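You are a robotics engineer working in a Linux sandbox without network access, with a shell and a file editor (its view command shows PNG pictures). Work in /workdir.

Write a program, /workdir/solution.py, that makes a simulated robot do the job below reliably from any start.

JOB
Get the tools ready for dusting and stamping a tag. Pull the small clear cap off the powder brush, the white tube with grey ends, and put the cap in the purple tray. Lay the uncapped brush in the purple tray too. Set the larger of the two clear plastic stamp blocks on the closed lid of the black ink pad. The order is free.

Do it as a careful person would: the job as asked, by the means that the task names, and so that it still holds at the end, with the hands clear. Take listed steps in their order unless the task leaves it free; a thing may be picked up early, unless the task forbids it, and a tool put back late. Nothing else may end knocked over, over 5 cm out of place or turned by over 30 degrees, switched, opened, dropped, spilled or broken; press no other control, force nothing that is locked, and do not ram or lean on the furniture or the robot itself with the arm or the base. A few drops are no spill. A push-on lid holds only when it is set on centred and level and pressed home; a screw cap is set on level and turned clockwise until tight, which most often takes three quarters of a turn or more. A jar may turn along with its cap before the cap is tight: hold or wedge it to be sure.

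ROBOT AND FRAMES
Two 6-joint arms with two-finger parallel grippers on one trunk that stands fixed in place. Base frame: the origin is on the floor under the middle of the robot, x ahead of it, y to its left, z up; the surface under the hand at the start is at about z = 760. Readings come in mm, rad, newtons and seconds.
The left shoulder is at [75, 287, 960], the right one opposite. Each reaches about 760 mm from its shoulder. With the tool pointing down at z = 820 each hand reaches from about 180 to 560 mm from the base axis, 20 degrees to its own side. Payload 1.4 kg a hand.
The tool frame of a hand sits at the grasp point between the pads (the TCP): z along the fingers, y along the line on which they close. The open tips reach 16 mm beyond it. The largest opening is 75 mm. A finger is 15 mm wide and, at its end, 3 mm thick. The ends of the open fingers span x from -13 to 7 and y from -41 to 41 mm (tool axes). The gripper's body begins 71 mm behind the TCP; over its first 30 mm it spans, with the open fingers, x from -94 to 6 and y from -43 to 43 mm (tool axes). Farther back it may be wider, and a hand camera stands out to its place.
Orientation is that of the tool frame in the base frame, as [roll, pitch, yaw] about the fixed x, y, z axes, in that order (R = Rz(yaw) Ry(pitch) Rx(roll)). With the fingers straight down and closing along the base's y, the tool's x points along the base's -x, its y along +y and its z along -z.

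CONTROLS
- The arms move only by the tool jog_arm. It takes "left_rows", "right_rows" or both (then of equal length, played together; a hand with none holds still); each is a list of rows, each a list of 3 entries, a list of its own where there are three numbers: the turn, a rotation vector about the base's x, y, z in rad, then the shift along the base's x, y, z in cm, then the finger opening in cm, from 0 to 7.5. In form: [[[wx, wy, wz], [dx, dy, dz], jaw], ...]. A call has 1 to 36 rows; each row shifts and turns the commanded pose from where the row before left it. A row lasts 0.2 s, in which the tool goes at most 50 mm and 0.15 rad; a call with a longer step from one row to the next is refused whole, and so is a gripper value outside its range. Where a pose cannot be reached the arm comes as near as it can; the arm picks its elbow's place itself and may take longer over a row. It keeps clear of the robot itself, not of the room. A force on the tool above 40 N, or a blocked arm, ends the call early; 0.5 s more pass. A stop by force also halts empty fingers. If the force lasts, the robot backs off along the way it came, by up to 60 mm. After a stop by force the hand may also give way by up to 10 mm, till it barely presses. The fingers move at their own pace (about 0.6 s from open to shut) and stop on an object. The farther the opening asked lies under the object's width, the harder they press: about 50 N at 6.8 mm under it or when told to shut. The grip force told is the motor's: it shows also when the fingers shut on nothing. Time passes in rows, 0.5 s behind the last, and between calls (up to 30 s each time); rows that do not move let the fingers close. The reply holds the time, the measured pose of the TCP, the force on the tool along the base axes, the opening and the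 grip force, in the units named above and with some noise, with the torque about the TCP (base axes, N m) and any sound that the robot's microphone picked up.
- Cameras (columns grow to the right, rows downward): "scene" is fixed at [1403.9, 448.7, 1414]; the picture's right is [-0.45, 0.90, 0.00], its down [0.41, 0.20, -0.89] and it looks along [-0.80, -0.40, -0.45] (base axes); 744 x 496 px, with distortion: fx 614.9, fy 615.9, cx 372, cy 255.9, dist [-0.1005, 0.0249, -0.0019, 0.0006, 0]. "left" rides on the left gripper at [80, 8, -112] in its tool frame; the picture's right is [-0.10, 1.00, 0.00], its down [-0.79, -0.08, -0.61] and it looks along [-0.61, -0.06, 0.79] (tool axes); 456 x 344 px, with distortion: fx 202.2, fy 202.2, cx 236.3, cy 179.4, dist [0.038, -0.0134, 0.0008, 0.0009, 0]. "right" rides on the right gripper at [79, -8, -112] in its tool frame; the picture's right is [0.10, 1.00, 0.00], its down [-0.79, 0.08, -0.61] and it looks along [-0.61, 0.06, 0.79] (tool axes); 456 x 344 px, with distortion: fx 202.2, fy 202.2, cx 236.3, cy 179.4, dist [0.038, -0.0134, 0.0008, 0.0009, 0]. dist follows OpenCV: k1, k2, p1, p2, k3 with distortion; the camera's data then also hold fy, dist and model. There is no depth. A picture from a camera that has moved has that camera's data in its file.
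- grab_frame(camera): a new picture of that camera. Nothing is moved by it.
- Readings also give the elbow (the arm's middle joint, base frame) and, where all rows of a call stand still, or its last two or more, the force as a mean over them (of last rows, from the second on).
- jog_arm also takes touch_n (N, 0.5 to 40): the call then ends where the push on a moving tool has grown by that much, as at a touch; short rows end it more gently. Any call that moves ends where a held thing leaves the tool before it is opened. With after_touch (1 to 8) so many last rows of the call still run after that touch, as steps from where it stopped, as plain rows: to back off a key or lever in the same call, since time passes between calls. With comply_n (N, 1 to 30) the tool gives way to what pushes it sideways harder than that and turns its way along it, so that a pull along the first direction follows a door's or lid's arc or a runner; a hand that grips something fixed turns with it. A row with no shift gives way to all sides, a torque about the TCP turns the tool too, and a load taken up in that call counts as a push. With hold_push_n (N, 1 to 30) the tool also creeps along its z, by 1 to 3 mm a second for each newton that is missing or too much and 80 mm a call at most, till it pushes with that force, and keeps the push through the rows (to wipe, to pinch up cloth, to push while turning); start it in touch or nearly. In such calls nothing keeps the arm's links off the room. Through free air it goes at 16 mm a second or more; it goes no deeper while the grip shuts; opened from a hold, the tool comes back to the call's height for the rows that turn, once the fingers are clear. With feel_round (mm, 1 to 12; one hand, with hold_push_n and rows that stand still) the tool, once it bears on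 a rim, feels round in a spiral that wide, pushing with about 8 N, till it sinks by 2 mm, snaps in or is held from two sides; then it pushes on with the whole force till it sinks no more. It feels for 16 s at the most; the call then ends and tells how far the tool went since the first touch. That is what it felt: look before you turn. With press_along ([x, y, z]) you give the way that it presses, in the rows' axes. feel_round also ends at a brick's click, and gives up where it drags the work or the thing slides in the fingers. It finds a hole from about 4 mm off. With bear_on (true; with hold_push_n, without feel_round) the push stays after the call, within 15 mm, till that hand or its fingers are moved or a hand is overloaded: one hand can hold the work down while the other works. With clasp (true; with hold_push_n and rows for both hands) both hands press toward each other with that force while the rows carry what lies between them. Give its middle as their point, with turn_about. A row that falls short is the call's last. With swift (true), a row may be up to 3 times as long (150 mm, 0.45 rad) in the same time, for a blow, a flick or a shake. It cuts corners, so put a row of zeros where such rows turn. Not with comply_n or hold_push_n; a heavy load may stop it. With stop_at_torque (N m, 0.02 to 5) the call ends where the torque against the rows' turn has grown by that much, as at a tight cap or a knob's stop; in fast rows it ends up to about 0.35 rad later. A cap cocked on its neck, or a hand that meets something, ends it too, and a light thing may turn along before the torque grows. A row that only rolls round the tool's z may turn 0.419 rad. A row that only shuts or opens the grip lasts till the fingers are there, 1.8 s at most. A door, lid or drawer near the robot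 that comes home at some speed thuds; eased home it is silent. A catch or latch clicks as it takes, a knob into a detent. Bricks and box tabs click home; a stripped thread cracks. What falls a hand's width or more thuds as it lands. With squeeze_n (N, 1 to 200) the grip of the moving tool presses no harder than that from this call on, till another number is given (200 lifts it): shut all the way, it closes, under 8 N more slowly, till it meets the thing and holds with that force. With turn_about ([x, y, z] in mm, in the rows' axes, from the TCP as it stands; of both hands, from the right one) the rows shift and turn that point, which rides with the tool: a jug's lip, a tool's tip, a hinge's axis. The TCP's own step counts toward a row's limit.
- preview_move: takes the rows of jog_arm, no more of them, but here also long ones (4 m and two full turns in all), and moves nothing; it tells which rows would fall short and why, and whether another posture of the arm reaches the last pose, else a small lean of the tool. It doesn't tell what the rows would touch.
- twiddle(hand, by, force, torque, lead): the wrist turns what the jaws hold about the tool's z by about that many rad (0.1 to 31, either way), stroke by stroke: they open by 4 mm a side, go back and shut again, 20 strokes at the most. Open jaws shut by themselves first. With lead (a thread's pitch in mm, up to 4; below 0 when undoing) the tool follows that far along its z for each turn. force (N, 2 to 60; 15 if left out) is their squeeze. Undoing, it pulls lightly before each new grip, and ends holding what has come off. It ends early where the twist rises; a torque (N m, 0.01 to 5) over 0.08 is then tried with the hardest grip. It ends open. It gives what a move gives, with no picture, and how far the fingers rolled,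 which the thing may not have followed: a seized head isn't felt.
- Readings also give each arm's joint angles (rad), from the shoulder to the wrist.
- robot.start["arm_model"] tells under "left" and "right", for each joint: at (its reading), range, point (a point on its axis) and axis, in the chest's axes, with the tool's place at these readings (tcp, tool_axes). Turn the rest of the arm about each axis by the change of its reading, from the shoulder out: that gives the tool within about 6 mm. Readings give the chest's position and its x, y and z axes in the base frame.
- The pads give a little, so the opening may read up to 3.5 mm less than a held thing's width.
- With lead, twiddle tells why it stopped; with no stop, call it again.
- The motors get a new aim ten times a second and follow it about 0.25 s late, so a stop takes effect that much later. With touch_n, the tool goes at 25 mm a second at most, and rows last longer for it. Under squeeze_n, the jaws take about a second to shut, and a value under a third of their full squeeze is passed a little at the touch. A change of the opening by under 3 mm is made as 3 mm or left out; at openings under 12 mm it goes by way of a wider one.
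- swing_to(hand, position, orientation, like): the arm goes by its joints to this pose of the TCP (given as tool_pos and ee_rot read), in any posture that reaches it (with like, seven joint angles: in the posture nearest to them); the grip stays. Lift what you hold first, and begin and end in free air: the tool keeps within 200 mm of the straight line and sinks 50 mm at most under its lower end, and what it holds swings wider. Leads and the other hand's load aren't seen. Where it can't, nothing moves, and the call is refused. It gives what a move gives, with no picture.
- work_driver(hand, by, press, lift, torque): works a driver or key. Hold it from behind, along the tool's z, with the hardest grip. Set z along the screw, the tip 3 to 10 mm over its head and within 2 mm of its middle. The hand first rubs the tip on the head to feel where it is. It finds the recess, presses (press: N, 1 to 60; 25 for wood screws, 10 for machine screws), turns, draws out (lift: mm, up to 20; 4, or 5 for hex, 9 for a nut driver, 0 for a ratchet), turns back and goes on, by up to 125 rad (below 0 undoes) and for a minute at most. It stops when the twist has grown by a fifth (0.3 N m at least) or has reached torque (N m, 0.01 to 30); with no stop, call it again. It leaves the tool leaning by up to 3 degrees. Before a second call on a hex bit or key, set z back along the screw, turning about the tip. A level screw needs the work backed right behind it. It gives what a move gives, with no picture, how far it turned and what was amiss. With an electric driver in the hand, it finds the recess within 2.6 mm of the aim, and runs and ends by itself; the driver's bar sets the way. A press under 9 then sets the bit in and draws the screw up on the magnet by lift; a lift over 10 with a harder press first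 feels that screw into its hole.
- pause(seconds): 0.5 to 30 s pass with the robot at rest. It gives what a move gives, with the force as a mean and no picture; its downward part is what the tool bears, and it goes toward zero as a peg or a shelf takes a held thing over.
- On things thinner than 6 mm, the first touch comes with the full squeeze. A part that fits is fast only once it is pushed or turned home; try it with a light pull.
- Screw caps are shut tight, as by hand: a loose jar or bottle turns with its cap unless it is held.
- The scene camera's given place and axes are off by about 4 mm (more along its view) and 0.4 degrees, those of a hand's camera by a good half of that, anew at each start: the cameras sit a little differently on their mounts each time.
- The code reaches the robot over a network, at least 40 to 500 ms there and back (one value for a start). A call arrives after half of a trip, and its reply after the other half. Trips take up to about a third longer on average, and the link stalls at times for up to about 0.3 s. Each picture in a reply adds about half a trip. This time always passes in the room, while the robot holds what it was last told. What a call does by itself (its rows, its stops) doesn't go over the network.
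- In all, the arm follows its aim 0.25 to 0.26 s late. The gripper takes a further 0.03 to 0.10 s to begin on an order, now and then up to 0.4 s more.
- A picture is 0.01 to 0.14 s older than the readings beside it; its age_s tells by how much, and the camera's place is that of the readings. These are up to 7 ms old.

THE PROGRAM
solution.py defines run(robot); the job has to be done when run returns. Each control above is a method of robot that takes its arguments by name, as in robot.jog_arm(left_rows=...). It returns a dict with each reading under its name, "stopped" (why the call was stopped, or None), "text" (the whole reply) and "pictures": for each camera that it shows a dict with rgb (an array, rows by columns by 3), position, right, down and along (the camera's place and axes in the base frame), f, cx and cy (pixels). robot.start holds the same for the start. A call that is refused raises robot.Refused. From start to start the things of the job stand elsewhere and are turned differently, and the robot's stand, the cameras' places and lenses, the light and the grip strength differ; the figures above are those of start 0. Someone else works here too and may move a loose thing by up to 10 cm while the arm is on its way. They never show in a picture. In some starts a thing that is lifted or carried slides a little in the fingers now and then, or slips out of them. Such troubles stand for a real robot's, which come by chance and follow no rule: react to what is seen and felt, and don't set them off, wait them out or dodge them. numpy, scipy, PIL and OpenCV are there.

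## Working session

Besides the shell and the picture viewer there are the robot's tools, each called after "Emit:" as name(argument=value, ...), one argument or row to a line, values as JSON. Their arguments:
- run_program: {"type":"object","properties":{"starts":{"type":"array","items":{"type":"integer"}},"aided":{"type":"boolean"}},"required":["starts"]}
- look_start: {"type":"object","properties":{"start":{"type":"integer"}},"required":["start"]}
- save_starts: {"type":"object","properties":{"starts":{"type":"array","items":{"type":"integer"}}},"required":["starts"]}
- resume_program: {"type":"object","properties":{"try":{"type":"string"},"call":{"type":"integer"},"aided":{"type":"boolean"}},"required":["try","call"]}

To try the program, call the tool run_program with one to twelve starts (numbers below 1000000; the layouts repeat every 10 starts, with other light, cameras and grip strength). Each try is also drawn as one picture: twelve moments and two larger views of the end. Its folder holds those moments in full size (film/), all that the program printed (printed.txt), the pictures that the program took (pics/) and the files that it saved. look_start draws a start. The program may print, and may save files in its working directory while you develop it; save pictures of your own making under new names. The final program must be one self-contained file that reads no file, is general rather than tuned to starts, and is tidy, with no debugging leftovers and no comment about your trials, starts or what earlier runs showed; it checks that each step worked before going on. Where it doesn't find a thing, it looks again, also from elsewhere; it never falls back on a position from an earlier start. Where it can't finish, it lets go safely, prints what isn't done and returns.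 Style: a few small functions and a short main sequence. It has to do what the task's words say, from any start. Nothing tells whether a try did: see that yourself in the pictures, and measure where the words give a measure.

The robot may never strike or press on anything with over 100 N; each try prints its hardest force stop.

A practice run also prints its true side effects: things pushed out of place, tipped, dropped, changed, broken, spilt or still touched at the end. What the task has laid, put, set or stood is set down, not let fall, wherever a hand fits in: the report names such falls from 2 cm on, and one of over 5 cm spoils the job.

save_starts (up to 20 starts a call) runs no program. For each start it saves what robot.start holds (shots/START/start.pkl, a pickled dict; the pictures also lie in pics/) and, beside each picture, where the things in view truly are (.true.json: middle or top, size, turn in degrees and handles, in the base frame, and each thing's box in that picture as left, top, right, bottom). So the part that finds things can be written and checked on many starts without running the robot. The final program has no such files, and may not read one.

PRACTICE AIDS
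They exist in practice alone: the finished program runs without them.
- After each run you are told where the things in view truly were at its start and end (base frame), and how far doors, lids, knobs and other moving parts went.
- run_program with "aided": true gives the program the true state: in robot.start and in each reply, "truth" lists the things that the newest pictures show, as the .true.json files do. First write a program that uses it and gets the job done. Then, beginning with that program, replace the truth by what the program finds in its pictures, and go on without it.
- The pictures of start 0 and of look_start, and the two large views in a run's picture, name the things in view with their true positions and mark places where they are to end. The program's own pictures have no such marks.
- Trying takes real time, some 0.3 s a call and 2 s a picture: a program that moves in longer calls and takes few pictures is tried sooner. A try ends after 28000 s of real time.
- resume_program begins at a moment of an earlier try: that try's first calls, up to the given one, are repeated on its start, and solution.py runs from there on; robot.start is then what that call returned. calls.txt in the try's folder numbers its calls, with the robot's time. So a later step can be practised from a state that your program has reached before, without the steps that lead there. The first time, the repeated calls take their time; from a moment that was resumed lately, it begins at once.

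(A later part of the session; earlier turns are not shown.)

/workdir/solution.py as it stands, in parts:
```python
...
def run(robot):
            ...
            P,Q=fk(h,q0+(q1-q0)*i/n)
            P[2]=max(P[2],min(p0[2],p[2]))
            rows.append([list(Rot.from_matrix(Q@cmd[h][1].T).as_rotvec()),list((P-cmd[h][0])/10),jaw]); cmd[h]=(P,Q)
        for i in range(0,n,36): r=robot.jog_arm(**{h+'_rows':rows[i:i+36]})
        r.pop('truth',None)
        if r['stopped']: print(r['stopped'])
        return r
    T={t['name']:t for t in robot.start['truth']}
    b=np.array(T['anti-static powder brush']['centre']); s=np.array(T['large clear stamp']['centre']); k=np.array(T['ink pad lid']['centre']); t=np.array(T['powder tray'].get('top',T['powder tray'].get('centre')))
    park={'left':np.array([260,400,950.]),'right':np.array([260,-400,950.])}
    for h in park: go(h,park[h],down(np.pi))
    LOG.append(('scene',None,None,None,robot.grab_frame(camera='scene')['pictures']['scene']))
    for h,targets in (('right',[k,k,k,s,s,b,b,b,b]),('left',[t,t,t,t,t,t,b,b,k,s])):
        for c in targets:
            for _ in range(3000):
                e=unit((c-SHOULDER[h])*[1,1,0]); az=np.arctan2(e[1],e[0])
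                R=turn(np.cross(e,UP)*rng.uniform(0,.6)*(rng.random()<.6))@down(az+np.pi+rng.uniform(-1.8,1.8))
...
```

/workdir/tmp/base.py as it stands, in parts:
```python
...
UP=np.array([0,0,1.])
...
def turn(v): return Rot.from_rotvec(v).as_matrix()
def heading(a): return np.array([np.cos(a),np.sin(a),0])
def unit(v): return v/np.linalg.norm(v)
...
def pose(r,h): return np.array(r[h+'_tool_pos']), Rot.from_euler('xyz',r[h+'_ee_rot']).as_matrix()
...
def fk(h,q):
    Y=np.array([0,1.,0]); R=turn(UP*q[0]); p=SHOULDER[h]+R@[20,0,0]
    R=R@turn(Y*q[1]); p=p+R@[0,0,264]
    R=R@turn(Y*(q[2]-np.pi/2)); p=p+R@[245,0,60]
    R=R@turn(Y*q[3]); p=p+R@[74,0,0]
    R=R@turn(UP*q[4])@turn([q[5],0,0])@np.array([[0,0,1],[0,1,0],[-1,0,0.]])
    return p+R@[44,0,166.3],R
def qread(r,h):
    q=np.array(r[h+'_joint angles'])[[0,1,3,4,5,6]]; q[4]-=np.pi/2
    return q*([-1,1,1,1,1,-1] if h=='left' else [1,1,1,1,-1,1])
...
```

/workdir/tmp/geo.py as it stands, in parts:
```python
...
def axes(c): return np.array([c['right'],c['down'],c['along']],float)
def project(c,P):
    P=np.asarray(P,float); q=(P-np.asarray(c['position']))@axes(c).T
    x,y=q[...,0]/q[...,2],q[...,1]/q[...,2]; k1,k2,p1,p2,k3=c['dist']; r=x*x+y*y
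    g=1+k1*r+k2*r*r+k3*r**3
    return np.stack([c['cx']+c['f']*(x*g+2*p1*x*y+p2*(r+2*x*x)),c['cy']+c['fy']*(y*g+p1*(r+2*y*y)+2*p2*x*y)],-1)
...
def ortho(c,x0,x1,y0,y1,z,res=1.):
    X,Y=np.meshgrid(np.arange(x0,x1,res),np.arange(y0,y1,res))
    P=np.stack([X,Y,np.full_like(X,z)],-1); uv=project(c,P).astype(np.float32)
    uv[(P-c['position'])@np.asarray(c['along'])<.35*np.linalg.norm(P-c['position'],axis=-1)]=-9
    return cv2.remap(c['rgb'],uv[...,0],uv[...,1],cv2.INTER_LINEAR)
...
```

View /workdir/tmp/h2.png

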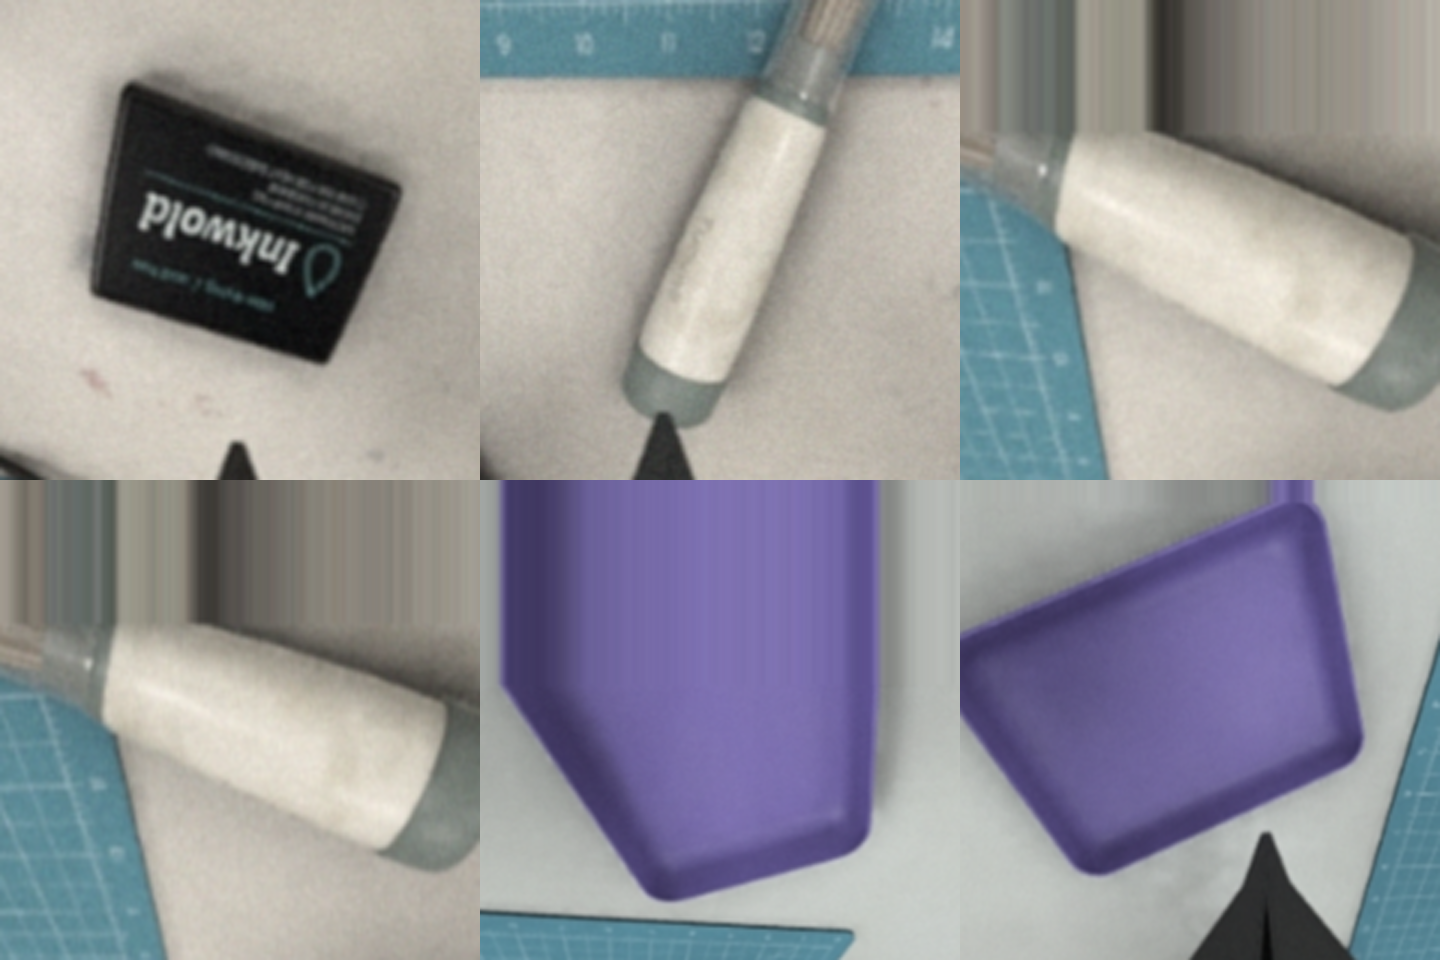

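```bash
cd /workdir; cat > tmp/truecam.py <<'E'
import sys; sys.path.insert(0,'/workdir/tmp')
from geo import *; from base import *
from scipy.optimize import least_squares
from scipy.spatial import ConvexHull
from scipy.ndimage import map_coordinates
def rrect(l,w,r,z):
    a=np.linspace(0,np.pi/2,5)
    return np.concatenate([np.c_[sx*(l/2-r+r*np.cos(a)),sy*(w/2-r+r*np.sin(a)),np.full(5,z)] for sx in(1,-1) for sy in(1,-1)])
def place(P,c,yaw): return P@turn(UP*np.radians(yaw)).T+[c[0],c[1],760]
PAD=np.r_[rrect(94,65,3,16.5),rrect(92,63,3,0)]; TRAY=np.r_[rrect(160,110,14,20),rrect(144,94,8,0)]
def hull(cam,P,step=4):
    q=(P-cam['position'])@axes(cam).T
    if q[:,2].min()<20: return np.zeros((0,3)),np.zeros((0,3))
    v=P[ConvexHull(q[:,:2]/q[:,2:]).vertices]; return poly(v,step)
def poly(v,step):
    A=[];B=[]
    for a,b in zip(v,np.roll(v,-1,0)):
        n=int(np.linalg.norm(b-a)/step)
        for t in (np.arange(n)+.5)/max(n,1): A.append(a+t*(b-a)); B.append(unit(b-a))
    return np.array(A),np.array(B)
def moved(cam,x,piv):
    Q=turn(x[:3]); c=dict(cam); c['position']=piv+Q@(cam['position']-piv)+x[3:]
    for k in('right','down','along'): c[k]=Q@cam[k]
    return c
def chans(rgb):
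    f=cv2.GaussianBlur(rgb.astype(np.float32),(0,0),.7); m=np.percentile(f.mean(2),75); l=np.log(f+6)
    dark=f.mean(2)<.33*m
    return dict(pad=-np.minimum(f.mean(2)/m,.6),tray=(f[...,2]-f[...,1])/m*2,mat=(f[...,2]-f[...,0])/m,table=(f[...,2])/m*.7),dark
def fit(cam,piv,models,x=None):
    C,dark=chans(cam['rgb']); x=np.zeros(6) if x is None else x; dk=cv2.dilate(dark.astype(np.uint8),np.ones((7,7)))
    for k in (28,18,10,5,3,3):
        c=moved(cam,x,piv); PP=[];NN=[];MM=[];names=[]
        for name,P in models.items():
            if name in('pad','tray'): A,B=hull(c,P)
            else: A,B=poly(P,8)
            if not len(A): continue
            d=(A-c['position']); good=d@c['along']>.55*np.linalg.norm(d,axis=1); A,B=A[good],B[good]
            if not len(A): continue
            u=project(c,A); t=project(c,A+B)-u; n=np.c_[t[:,1],-t[:,0]]/np.linalg.norm(t,axis=1)[:,None]
            s=np.arange(-k-1,k+1.1,.5); S=u[:,None]+s[None,:,None]*n[:,None]
            prof=map_coordinates(C[name],[S[...,1],S[...,0]],order=1,mode='nearest'); g=prof[:,:-4]-prof[:,4:]
            i=np.clip(g.argmax(1),1,g.shape[1]-2); r=np.arange(len(i)); a,b,cc=g[r,i-1],g[r,i],g[r,i+1]
            off=s[i+2]+.25*np.clip((a-cc)/(a-2*b+cc-1e-9),-2,2); m=u+n*off[:,None]
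            good=(b>.09)&(m[:,0]>3)&(m[:,0]<452)&(m[:,1]>3)&(m[:,1]<255)
            mi=np.clip(m.round().astype(int),0,[455,343])
            if name!='pad': good&=dk[mi[:,1],mi[:,0]]==0
            else: good&=m[:,1]<145+0*m[:,0]
            PP.append(A[good]);NN.append(n[good]);MM.append(m[good]);names+=[name]*good.sum()
        PP,NN,MM=map(np.concatenate,(PP,NN,MM))
        f=lambda x:np.r_[((project(moved(cam,x,piv),PP)-MM)*NN).sum(1),x/[.1,.1,.1,20,20,20]]
        o=least_squares(f,x,loss='cauchy',f_scale=k/6,x_scale=[.01,.01,.01,2,2,2]); x=o.x
    res=o.fun[:-6]; names=np.array(names); inl=abs(res)<1
    return x,{n:int((inl&(names==n)).sum()) for n in models},inl.mean(),np.sqrt(np.diag(np.linalg.inv(o.jac.T@o.jac)))*.5,res,names
def models(T,edge=128):
    k=T['ink pad lid']; t=T['powder tray']; c=np.array(k['centre'])
    return dict(pad=place(PAD,c,-135),tray=place(TRAY,t.get('top',t.get('centre')),t['yaw']),
      mat=place(np.array([[305,228.5,3],[305,-228.5,3],[-305,-228.5,3],[-305,228.5,3.]]),c+[382,-127,0],-135),
      table=place(np.array([[600,900,0],[600,-edge,0],[-900,-edge,0],[-900,900,0.]]),c,-135))
E
python - <<'E'
import sys; sys.path.insert(0,'tmp')
from truecam import *
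np.set_printoptions(precision=1,suppress=True,linewidth=170)
E=[]
for s in range(20):
    S=pickle.load(open(f'shots/{s}/start.pkl','rb')); c=S['pictures']['scene']
    T={t['name']:t for t in json.load(open(f'shots/{s}/pics/000_scene.true.json'))['things']}
    k=np.array(T['ink pad lid']['centre']); v=np.arange(-220,-60.); P=place(np.c_[np.full(len(v),-380),v,0*v],k,-135); u=project(c,P)
    g=map_coordinates(c['rgb'][...,2].astype(float),[u[:,1],u[:,0]],order=1); E.append(v[2+np.argmax(g[4:]-g[:-4])])
print(E,np.median(E))
E
```

```text
[np.float64(-173.0), np.float64(-166.0), np.float64(-166.0), np.float64(-199.0), np.float64(-172.0), np.float64(-173.0), np.float64(-73.0), np.float64(-169.0), np.float64(-161.0), np.float64(-169.0), np.float64(-161.0), np.float64(-158.0), np.float64(-174.0), np.float64(-66.0), np.float64(-162.0), np.float64(-166.0), np.float64(-190.0), np.float64(-166.0), np.float64(-208.0), np.float64(-157.0)] -166.0
```

```bash
cd /workdir; cat > tmp/ana.py <<'E'
import sys; sys.path.insert(0,'tmp')
from truecam import *
np.set_printoptions(precision=1,suppress=True,linewidth=170)
OUT={}
for s in (1,4,5,7):
    T,L=pickle.load(open(f'runs/003_start{s}/log.pkl','rb')); M=models(T,165)
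    for h,c,r,_,pic in L[1:]:
        if pic is None: continue
        p,R=pose(r,h); x,n,fr,sd,res,names=fit(pic,p,M)
        good=fr>.75 and np.degrees(sd[:3]).max()<.35 and sd[3:].max()<1.2
        if good:
            OUT.setdefault((s,h),[]).append((qread(r,h),x,pic,p,R))
            if s in(4,7): print(s,h[0],np.degrees(qread(r,h)).round(),'rot',np.degrees(x[:3]),'tool',np.degrees(R.T@x[:3]),'t',x[3:],'%.2f'%fr)
pickle.dump(OUT,open('tmp/true.pkl','wb')); print({k:len(v) for k,v in OUT.items()})
E
python tmp/ana.py
```

```text
4 r [21. 26. 95. 59.  0. 63.] rot [ 0.5  5.1 -1.2] tool [3.  4.1 1.2] t [ 4.2 -9.2  9.5] 0.97
4 r [28. 35. 84. 61. -0. 16.] rot [-2.5  1.7 -1.5] tool [2.1 2.2 1.5] t [-0.  -4.1  3.3] 0.83
4 r [32. 37. 84. 59. -0. -6.] rot [-2.9  1.8 -1.2] tool [1.2 3.3 1.2] t [-2.4 -7.   3. ] 0.83
4 r [ 33.  47.  67.  41.  -3. -59.] rot [-3.3  2.2 -0.8] tool [-2.2  3.3 -0.2] t [-5.1 -9.6  0.2] 0.97
4 l [-14.  53.  60.  36.   4.  92.] rot [ 1.8  0.8 -0.8] tool [1.2 0.9 1.5] t [0.2 0.6 1.8] 0.99
4 l [-12.  65.  41.  40.   3.  46.] rot [ 2.4 -1.   0.9] tool [-2.3  1.6  0.6] t [-3.5  0.6  0.4] 0.84
4 l [-14.  63.  48.  45.   3.  89.] rot [ 1.7  0.9 -0.9] tool [1.2 1.  1.5] t [0.5 1.  1.8] 0.99
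4 l [-46.  48.  64.  51.  -3. -73.] rot [ 3.1 -0.6 -0.6] tool [-2.5 -1.6  1.2] t [0.4 6.  2.5] 0.85
7 r [  3.  11. 116.  53.   0.  61.] rot [ 3.  -0.7  1.9] tool [-2.2  2.2 -1.9] t [-1.2 -0.5  6.1] 0.98
7 r [ 25.  37.  82.  51.  -2. -88.] rot [ 0.6 -1.1  2.2] tool [ 1.3 -0.5 -2.1] t [-1.5  3.   0.7] 0.96
7 r [17. 32. 92. 24. -1. -6.] rot [ 0.1 -1.2  2.6] tool [-1.1 -1.3 -2.3] t [-1.2  0.5  0.3] 0.95
7 r [16. 33. 86. 32. -0. -2.] rot [ 0.2 -1.1  2.5] tool [-1.1 -1.2 -2.3] t [-1.6  0.2  0.6] 0.95
7 l [-26.  62.  42.  45.   4.  92.] rot [-2.6  0.9  2. ] tool [-0.3 -1.3 -3.2] t [-1.   6.  -1.5] 0.99
7 l [-12.  60.  50.  38.  -4. -92.] rot [-2.3 -2.3  1.9] tool [ 2.9  0.7 -2.3] t [-4.7  1.4  2.2] 0.84
7 l [-26.  66.  41.  39.   4.  72.] rot [-3.9 -0.1  1.8] tool [-1.  -2.3 -3.6] t [-2.   7.6 -3.5] 0.93
7 l [-12.  59.  52.  37.  -3. -95.] rot [-2.3 -2.3  2. ] tool [ 2.8  0.7 -2.5] t [-5.   1.6  2.2] 0.88
7 l [-26.  60.  47.  39.   4.  87.] rot [-3.7 -0.8  1.8] tool [-2.1 -1.5 -3.3] t [-3.5  7.7 -4.3] 0.91
7 l [-27.  59.  52.  35.   4.  89.] rot [-2.8  1.1  1.9] tool [-0.  -1.4 -3.2] t [-0.9  6.8 -1.9] 0.99
{(1, 'right'): 4, (1, 'left'): 5, (4, 'right'): 4, (4, 'left'): 4, (5, 'right'): 7, (5, 'left'): 5, (7, 'right'): 4, (7, 'left'): 6}
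```

```bash
cd /workdir; cat > tmp/ana2.py <<'E'
import sys; sys.path.insert(0,'tmp')
from truecam import *
np.set_printoptions(precision=1,suppress=True,linewidth=170)
OUT=pickle.load(open('tmp/true.pkl','rb'))
def grav(q):
    a2=np.sin(q[1]); a3=np.cos(q[1]+q[2]-np.pi/2-.24); a4=np.cos(q[1]+q[2]-np.pi/2+q[3])
    return np.array([0,a2*.6+a3*.3+a4*.1,a3*.7+a4*.3,a4,0,0])
for name,mask in (('joints',[1]*6+[0]*12),('joints+mount',[1]*12+[0]*6),('joints+mount+grav',[1]*12+[0,1,1,1,0,0])):
  print(name); mask=np.array(mask)
  for (s,h),D in OUT.items():
    def f(x):
        x=x*mask; o=[]
        for q,e,pic,p,R in D:
            p0,R0=fk(h,q); p1,R1=fk(h,q+np.radians(x[:6]+x[12:]*grav(q))); p1=p1+R1@x[9:12]; R1=R1@turn(np.radians(x[6:9]))
            o+=[(np.degrees(Rot.from_matrix(R1@R0.T).as_rotvec()-e[:3]))/.3,(p1-p0-e[3:])/1.]
        return np.r_[np.concatenate(o),x/([3]*6+[.5]*3+[2]*3+[2]*6)]
    o=least_squares(f,np.zeros(18),loss='soft_l1'); r=o.fun[:-18].reshape(-1,6)
    print(s,h[0],len(D),o.x[mask>0],'rms deg %.2f mm %.1f'%(np.sqrt((r[:,:3]**2).mean())*.3,np.sqrt((r[:,3:]**2).mean())))
E
python tmp/ana2.py
```

```text
joints
1 r 4 [ 1.1 -1.   1.1 -2.1 -0.5 -2.4] rms deg 1.30 mm 3.0
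1 l 5 [-0.   1.1 -2.8  2.5  1.1 -0.1] rms deg 0.74 mm 2.8
4 r 4 [-0.4  1.8 -3.6  4.9 -1.2  0.8] rms deg 1.18 mm 2.7
4 l 4 [-0.4  1.  -2.5  2.7  1.6  0.9] rms deg 0.76 mm 1.5
5 r 7 [ 0.6 -0.3  0.7 -0.6 -0.8 -1.9] rms deg 0.72 mm 2.9
5 l 5 [-0.7 -2.9  5.5 -5.6  0.7  3.2] rms deg 0.66 mm 2.5
7 r 4 [-0.1 -1.   1.5 -1.4  1.2 -2.2] rms deg 0.59 mm 2.3
7 l 6 [ 0.8 -3.3  7.1 -5.2 -1.4 -2.2] rms deg 0.76 mm 1.9
joints+mount
1 r 4 [ 0.8 -2.   2.3 -2.9  0.  -2.6  0.4  0.5 -0.1 -1.7  1.3  1.1] rms deg 1.20 mm 3.3
1 l 5 [-0.1 -2.1  4.8 -3.   1.1  0.   1.3 -0.  -0.1  1.4  4.9 -0.5] rms deg 0.26 mm 0.4
4 r 4 [-0.8  0.5 -1.6  3.5 -1.1  0.4  0.1  1.  -0.1 -3.1  4.   0.1] rms deg 1.01 mm 2.1
4 l 4 [-0.3  1.3 -2.9  3.2  1.8  1.  -0.6 -0.5 -0.  -0.8  1.  -0.6] rms deg 0.56 mm 1.2
5 r 7 [ 0.4 -0.3  1.1 -1.1 -0.6 -2.   0.2  0.1 -0.1 -1.7  0.7 -1.5] rms deg 0.70 mm 2.7
5 l 5 [-0.7 -3.3  5.6 -5.4  0.8  3.1  0.3 -0.1  0.1 -2.  -1.1  2.5] rms deg 0.65 mm 1.9
7 r 4 [-0.3 -0.9  2.2 -2.6  1.5 -2.3  0.1  0.5 -0.1 -1.1  0.8 -3.3] rms deg 0.40 mm 2.2
7 l 6 [ 0.6 -3.5  8.  -6.4 -1.2 -2.4  0.9 -0.3 -0.1  2.6  0.5 -1.1] rms deg 0.47 mm 1.1
joints+mount+grav
1 r 4 [ 0.6 -5.5  1.8 -3.3  0.  -2.7  0.6  0.6 -0.1 -3.7  2.4  0.5  5.4  2.  -3. ] rms deg 1.20 mm 1.7
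1 l 5 [-0.1 -1.3  4.  -2.7  1.1  0.   1.3 -0.  -0.1  1.4  4.8 -0.4 -1.   1.  -0.6] rms deg 0.26 mm 0.4
4 r 4 [-0.7  0.5 -0.4  3.5 -0.9  0.5  0.3  1.  -0.1 -2.7  2.5  0.5  0.3 -2.1  2.1] rms deg 0.94 mm 2.2
4 l 4 [-0.3 -0.3 -3.   3.3  1.7  1.  -0.6 -0.5 -0.  -1.   1.2 -0.4  1.9  0.1  0. ] rms deg 0.58 mm 1.0
5 r 7 [ 0.5 -0.7  2.1 -1.2 -0.7 -2.   0.1 -0.1 -0.1 -1.9  0.7 -0.4  0.6 -1.5  1.3] rms deg 0.71 mm 2.7
5 l 5 [-0.7 -3.7  5.  -4.7  0.7  3.2  0.2 -0.1  0.1 -1.6 -0.7  1.5  0.9  0.7 -2. ] rms deg 0.74 mm 1.4
7 r 4 [-0.4 -2.2 -1.2 -2.2  1.7 -2.4  0.2  0.9 -0.1 -1.   0.5 -5.9  2.2  4.9 -3.4] rms deg 0.24 mm 0.8
7 l 6 [ 0.6 -3.5  6.2 -6.  -1.2 -2.4  0.9 -0.3 -0.1  2.6  0.5 -1.1  0.1  2.1 -0.7] rms deg 0.47 mm 1.1
```

```bash
cd /workdir; python - <<'E'
import sys; sys.path.insert(0,'tmp')
from truecam import *; from mont import *
OUT=pickle.load(open('tmp/true.pkl','rb'))
B=[];S=[]
for (s,h),D in OUT.items():
    T=pickle.load(open(f'runs/003_start{s}/log.pkl','rb'))[0]
    for q,x,pic,p,R in D:
        c=moved(pic,x,p)
        for name,lst in(('anti-static powder brush',B),('large clear stamp',S)):
            t=np.array(T[name]['centre']); d=t-c['position']; u=project(c,t)
            if 50<u[0]<400 and 40<u[1]<135: lst.append((np.linalg.norm(d)/(-d[2]/np.linalg.norm(d))**2,c,t,T[name]['yaw']))
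ims=[]
for lst,W,H in((B,80,32),(S,40,32+8)):
  for _,c,t,yaw in sorted(lst,key=lambda a:a[0])[:2 if lst is B else 4]:
    a=heading(np.radians(-66 if lst is B else yaw)); b=np.cross(UP,a)
    if lst is B: a=unit(a-UP*.05)
    U,V=np.meshgrid(np.arange(-W,W,.2),np.arange(-H,H,.2)); uv=project(c,t+U[...,None]*a+V[...,None]*b).astype(np.float32)
    im=cv2.remap(c['rgb'],uv[...,0],uv[...,1],cv2.INTER_CUBIC)[...,::-1].copy()
    if lst is S:
        f=np.log(cv2.GaussianBlur(im.astype(np.float32),(0,0),3)+2); d=(f[...,0]+f[...,1])/2-f[...,2]; im=np.clip(100+(d-np.median(d))*2500,0,255).astype(np.uint8)[...,None].repeat(3,2)
        for r in(27.5,32.5): cv2.circle(im,(200,200),int(r*5),(0,0,255))
    else:
        for k in range(-70,71,10): cv2.line(im,((k+W)*5,0),((k+W)*5,40 if k else 70),(0,0,255))
        for k in (-20,-10,10,20): cv2.line(im,(0,(k+H)*5),(800,(k+H)*5),(0,255,255))
    ims.append(im); print((t-c['position']).round())
cv2.imwrite('tmp/h2.png',np.vstack([np.hstack(ims[:2]),np.hstack(ims[2:])]))
E
```

```text
[ -26.   50. -197.]
[ -20.   41. -212.]
[  67.   15. -182.]
[  29.  170. -209.]Traceback (most recent call last):
  File "<stdin>", line 26, in <module>
    return _nx.concatenate(arrs, 0, dtype=dtype, casting=casting)
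           ~~~~~~~~~~~~~~~^^^^^^^^^^^^^^^^^^^^^^^^^^^^^^^^^^^^^^^
ValueError: all the input array dimensions except for the concatenation axis must match exactly, but along dimension 1, the array at index 0 has size 1600 and the array at index 1 has size 800
```

View /workdir/tmp/h2.png

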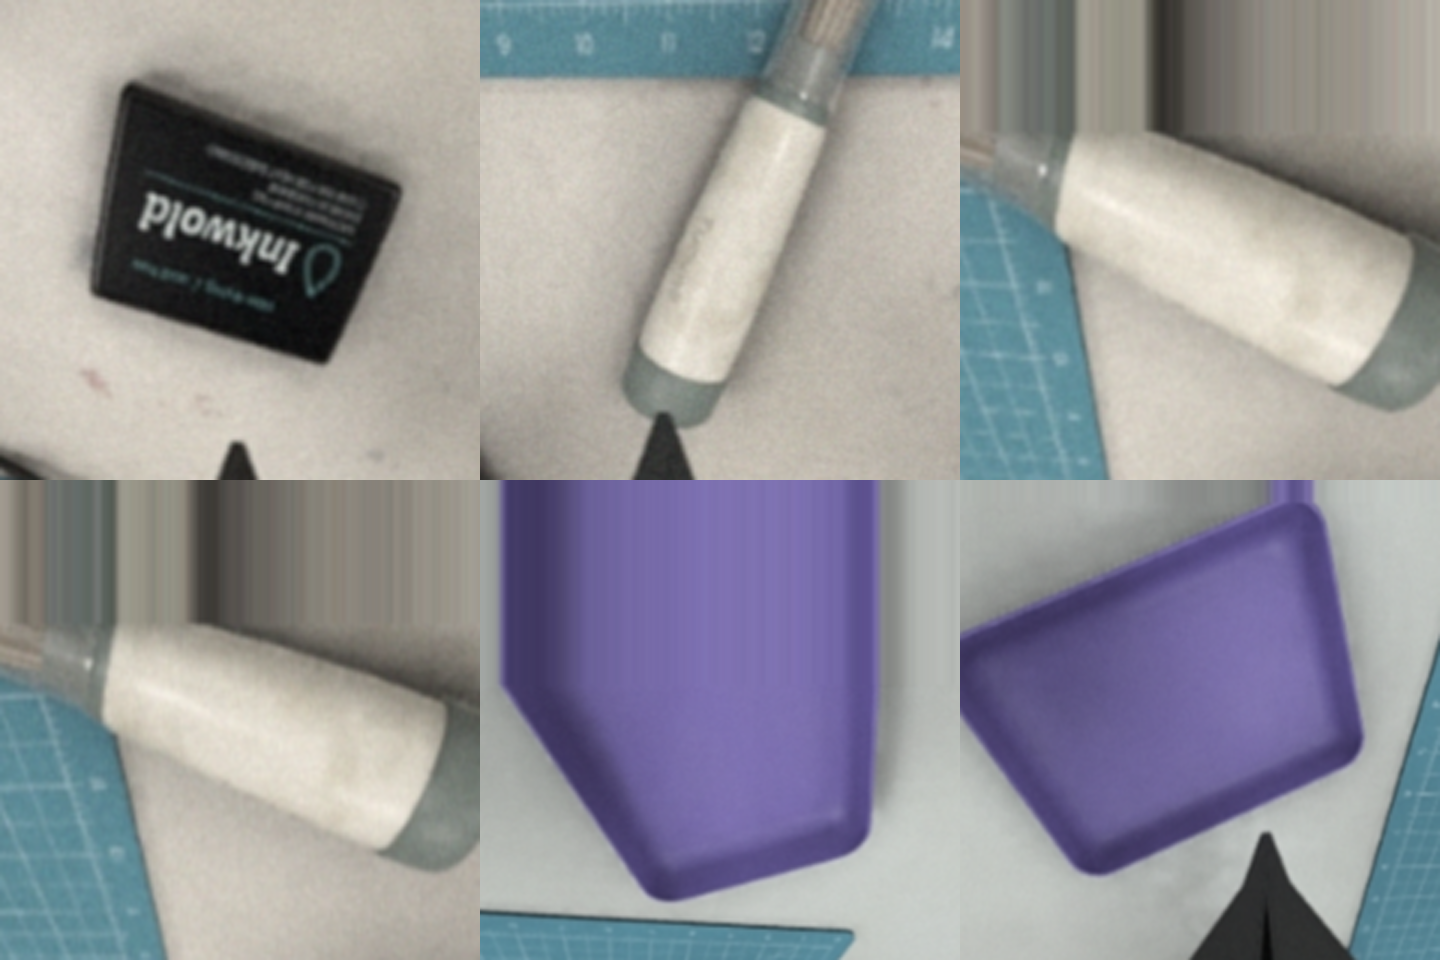

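```bash
cd /workdir; rm -f tmp/h2.png; python - <<'E'
import sys; sys.path.insert(0,'tmp')
from truecam import *; from mont import *
OUT=pickle.load(open('tmp/true.pkl','rb'))
B=[];S=[]
for (s,h),D in OUT.items():
    T=pickle.load(open(f'runs/003_start{s}/log.pkl','rb'))[0]
    for q,x,pic,p,R in D:
        c=moved(pic,x,p)
        for name,lst in(('anti-static powder brush',B),('large clear stamp',S)):
            t=np.array(T[name]['centre']); d=t-c['position']; u=project(c,t)
            if 50<u[0]<400 and 40<u[1]<135: lst.append((np.linalg.norm(d)/(-d[2]/np.linalg.norm(d))**2,c,t,T[name]['yaw']))
ims=[]
for lst,W,H in((B,80,32),(S,40,32+8)):
  for _,c,t,yaw in sorted(lst,key=lambda a:a[0])[:2]:
    a=heading(np.radians(-66 if lst is B else yaw)); b=np.cross(UP,a)
    if lst is B: a=unit(a-UP*.05)
    U,V=np.meshgrid(np.arange(-W,W,.2),np.arange(-H,H,.2)); uv=project(c,t+U[...,None]*a+V[...,None]*b).astype(np.float32)
    im=cv2.remap(c['rgb'],uv[...,0],uv[...,1],cv2.INTER_CUBIC)[...,::-1].copy()
    if lst is S:
        f=np.log(cv2.GaussianBlur(im.astype(np.float32),(0,0),3)+2); d=(f[...,0]+f[...,1])/2-f[...,2]; im=np.clip(100+(d-np.median(d))*2500,0,255).astype(np.uint8)[...,None].repeat(3,2)
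        for r in(27.5,32.5): cv2.circle(im,(200,200),int(r*5),(0,0,255))
        im=cv2.resize(im,(320,320))
    else:
        for k in range(-70,71,10): cv2.line(im,((k+W)*5,0),((k+W)*5,40 if k else 70),(0,0,255))
        for k in (-20,-10,10,20): cv2.line(im,(0,(k+H)*5),(800,(k+H)*5),(0,255,255))
    ims.append(im)
cv2.imwrite('tmp/h2.png',np.vstack([np.hstack([ims[0],ims[2]]),np.hstack([ims[1],ims[3]])]))
E
```

```text
(no output)
```

View /workdir/tmp/h2.png

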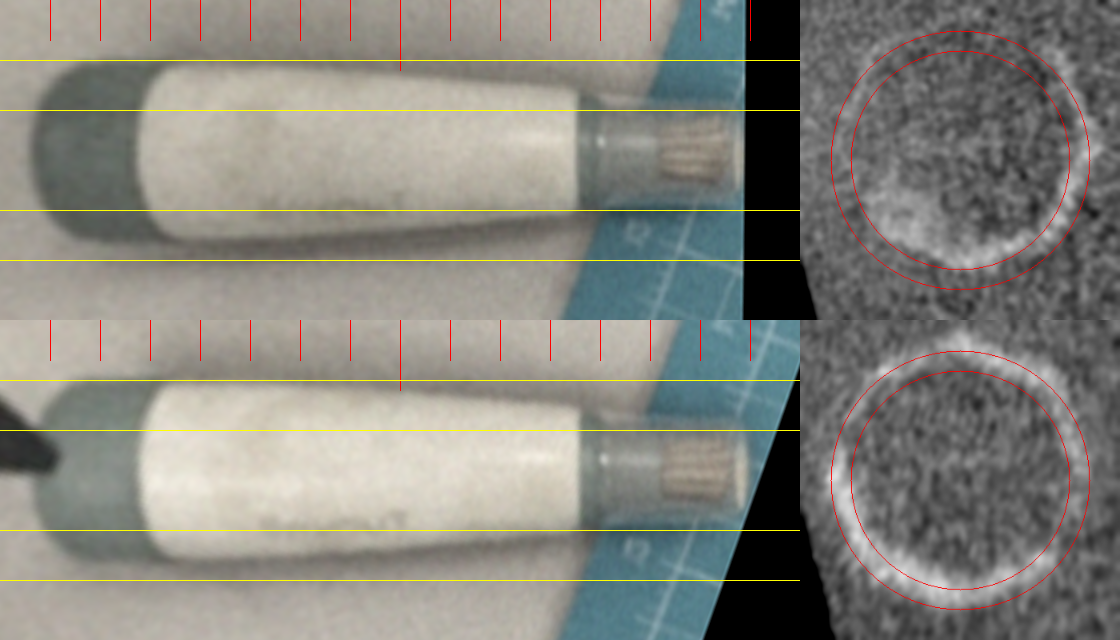

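```bash
cd /workdir; cat > tmp/data.py <<'E'
import pickle, json, glob, numpy as np
NAMES={'brush':'anti-static powder brush','stamp':'large clear stamp','pad':'ink pad lid','tray':'powder tray'}
def truth(T):
    o={}
    for k,n in NAMES.items():
        t=T[n]; o[k]=(np.array(t.get('top',t.get('centre')),float),np.radians(-66 if k=='brush' else t['yaw']))
    return o
def layout(s): return truth({t['name']:t for t in json.load(open(f'/workdir/shots/{s%10}/pics/000_scene.true.json'))['things']})
def scenes():
    for f in sorted(glob.glob('/workdir/shots/*/start.pkl'),key=lambda f:int(f.split('/')[-2])):
        s=int(f.split('/')[-2]); yield f's{s}',pickle.load(open(f,'rb'))['pictures']['scene'],layout(s)
def hands():
    for f in sorted(glob.glob('/workdir/shots/*/start.pkl'),key=lambda f:int(f.split('/')[-2])):
        s=int(f.split('/')[-2])
        for h in('left','right'): yield f'{h[0]}{s}',pickle.load(open(f,'rb'))['pictures'][h],layout(s)
def close():
    for s in(1,4,5,7):
        for i,l in enumerate(pickle.load(open(f'/workdir/runs/003_start{s}/log.pkl','rb'))[1][1:]):
            if l[4] is not None: yield f'c{s}.{i//2}',l[4],layout(s)
    for i,(tag,c,r) in enumerate(pickle.load(open('/workdir/runs/002_start0/log.pkl','rb'))):
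        if c!='scene': yield f'c0.{i}',r['pictures'][c],layout(0)
E
python - <<'E'
import sys; sys.path.insert(0,'tmp')
from truecam import *; from data import *
np.set_printoptions(precision=2,suppress=True,linewidth=170)
R={}
def add(c,T):
    o=ortho(c,150,850,-450,450,760,4).reshape(-1,3).astype(float); o=o[o.max(1)>0]; m=o.min(1); w=np.median(o[m>=np.percentile(m,85)],0)
    a=heading(T['brush'][1]); b=T['brush'][0]
    for n,p in dict(base=b-57*a+[0,0,8],tube=b-10*a+[0,0,8],nozzle=b+43*a+[0,0,0],bristle=b+59*a,pad=T['pad'][0]+[-25,0,0],tray=T['tray'][0],mat=T['pad'][0]+[330,-20,-10],stampc=T['stamp'][0]).items():
        u=project(c,p)
        if not(10<u[0]<c['rgb'].shape[1]-10 and 10<u[1]<(486 if c['f']>300 else 140)): continue
        v=cv2.getRectSubPix(c['rgb'],(5,5),(float(u[0]),float(u[1]))).reshape(-1,3).mean(0)/w; l=np.log(v+.03)
        R.setdefault(n,[]).append([v.mean(),(l[1]+l[2])/2-l[0],l[2]-l[1],l[0]-l[1]])
for n,c,T in scenes(): add(c,T)
for (s,h),D in pickle.load(open('tmp/true.pkl','rb')).items():
    for q,x,pic,p,_ in D: add(moved(pic,x,p),layout(s))
print('lum green B-G R-G; 5,50,95%')
for n,v in R.items(): print(n,len(v),*np.percentile(v,[5,50,95],axis=0).T)
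E
```

```text
lum green B-G R-G; 5,50,95%
base 28 [0.42 0.59 0.77] [0.02 0.08 0.09] [-0.02 -0.01  0.01] [-0.09 -0.08 -0.01]
tube 29 [0.82 1.02 1.13] [-0.01 -0.    0.01] [-0.03 -0.01  0.  ] [-0.01 -0.    0.  ]
nozzle 28 [0.43 0.69 0.83] [0.01 0.04 0.09] [-0.01  0.01  0.02] [-0.08 -0.04 -0.01]
bristle 26 [0.44 0.64 0.8 ] [-0.04  0.07  0.21] [-0.03  0.01  0.07] [-0.18 -0.06  0.02]
pad 32 [0.08 0.19 0.36] [0.   0.07 0.13] [-0.    0.04  0.09] [-0.11 -0.05 -0.  ]
tray 39 [0.56 0.68 0.72] [0.09 0.11 0.12] [0.41 0.45 0.48] [0.1  0.12 0.13]
mat 25 [0.63 0.67 0.81] [0.06 0.23 0.45] [0.04 0.12 0.13] [-0.38 -0.16 -0.04]
stampc 23 [0.71 0.81 0.88] [-0.01  0.    0.02] [-0.01 -0.    0.01] [-0.02 -0.    0.  ]
```

Emit:
save_starts(
  starts=[20,21,22,23,24,25,26,27,28,29,30,31,32,33,34,35,36,37,38,39],
)

```text
shots/20: start.pkl, pics/000_scene.true.json, pics/000_right.true.json, pics/000_left.true.json
shots/21: start.pkl, pics/000_scene.true.json, pics/000_right.true.json, pics/000_left.true.json
shots/22: start.pkl, pics/000_scene.true.json, pics/000_right.true.json, pics/000_left.true.json
shots/23: start.pkl, pics/000_scene.true.json, pics/000_right.true.json, pics/000_left.true.json
shots/24: start.pkl, pics/000_scene.true.json, pics/000_right.true.json, pics/000_left.true.json
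shots/25: start.pkl, pics/000_scene.true.json, pics/000_right.true.json, pics/000_left.true.json
shots/26: start.pkl, pics/000_scene.true.json, pics/000_right.true.json, pics/000_left.true.json
shots/27: start.pkl, pics/000_scene.true.json, pics/000_right.true.json, pics/000_left.true.json
shots/28: start.pkl, pics/000_scene.true.json, pics/000_right.true.json, pics/000_left.true.json
shots/29: start.pkl, pics/000_scene.true.json, pics/000_right.true.json, pics/000_left.true.json
shots/30: start.pkl, pics/000_scene.true.json, pics/000_right.true.json, pics/000_left.true.json
shots/31: start.pkl, pics/000_scene.true.json, pics/000_right.true.json, pics/000_left.true.json
shots/32: start.pkl, pics/000_scene.true.json, pics/000_right.true.json, pics/000_left.true.json
shots/33: start.pkl, pics/000_scene.true.json, pics/000_right.true.json, pics/000_left.true.json
shots/34: start.pkl, pics/000_scene.true.json, pics/000_right.true.json, pics/000_left.true.json
shots/35: start.pkl, pics/000_scene.true.json, pics/000_right.true.json, pics/000_left.true.json
shots/36: start.pkl, pics/000_scene.true.json, pics/000_right.true.json, pics/000_left.true.json
shots/37: start.pkl, pics/000_scene.true.json, pics/000_right.true.json, pics/000_left.true.json
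shots/38: start.pkl, pics/000_scene.true.json, pics/000_right.true.json, pics/000_left.true.json
shots/39: start.pkl, pics/000_scene.true.json, pics/000_right.true.json, pics/000_left.true.json
```

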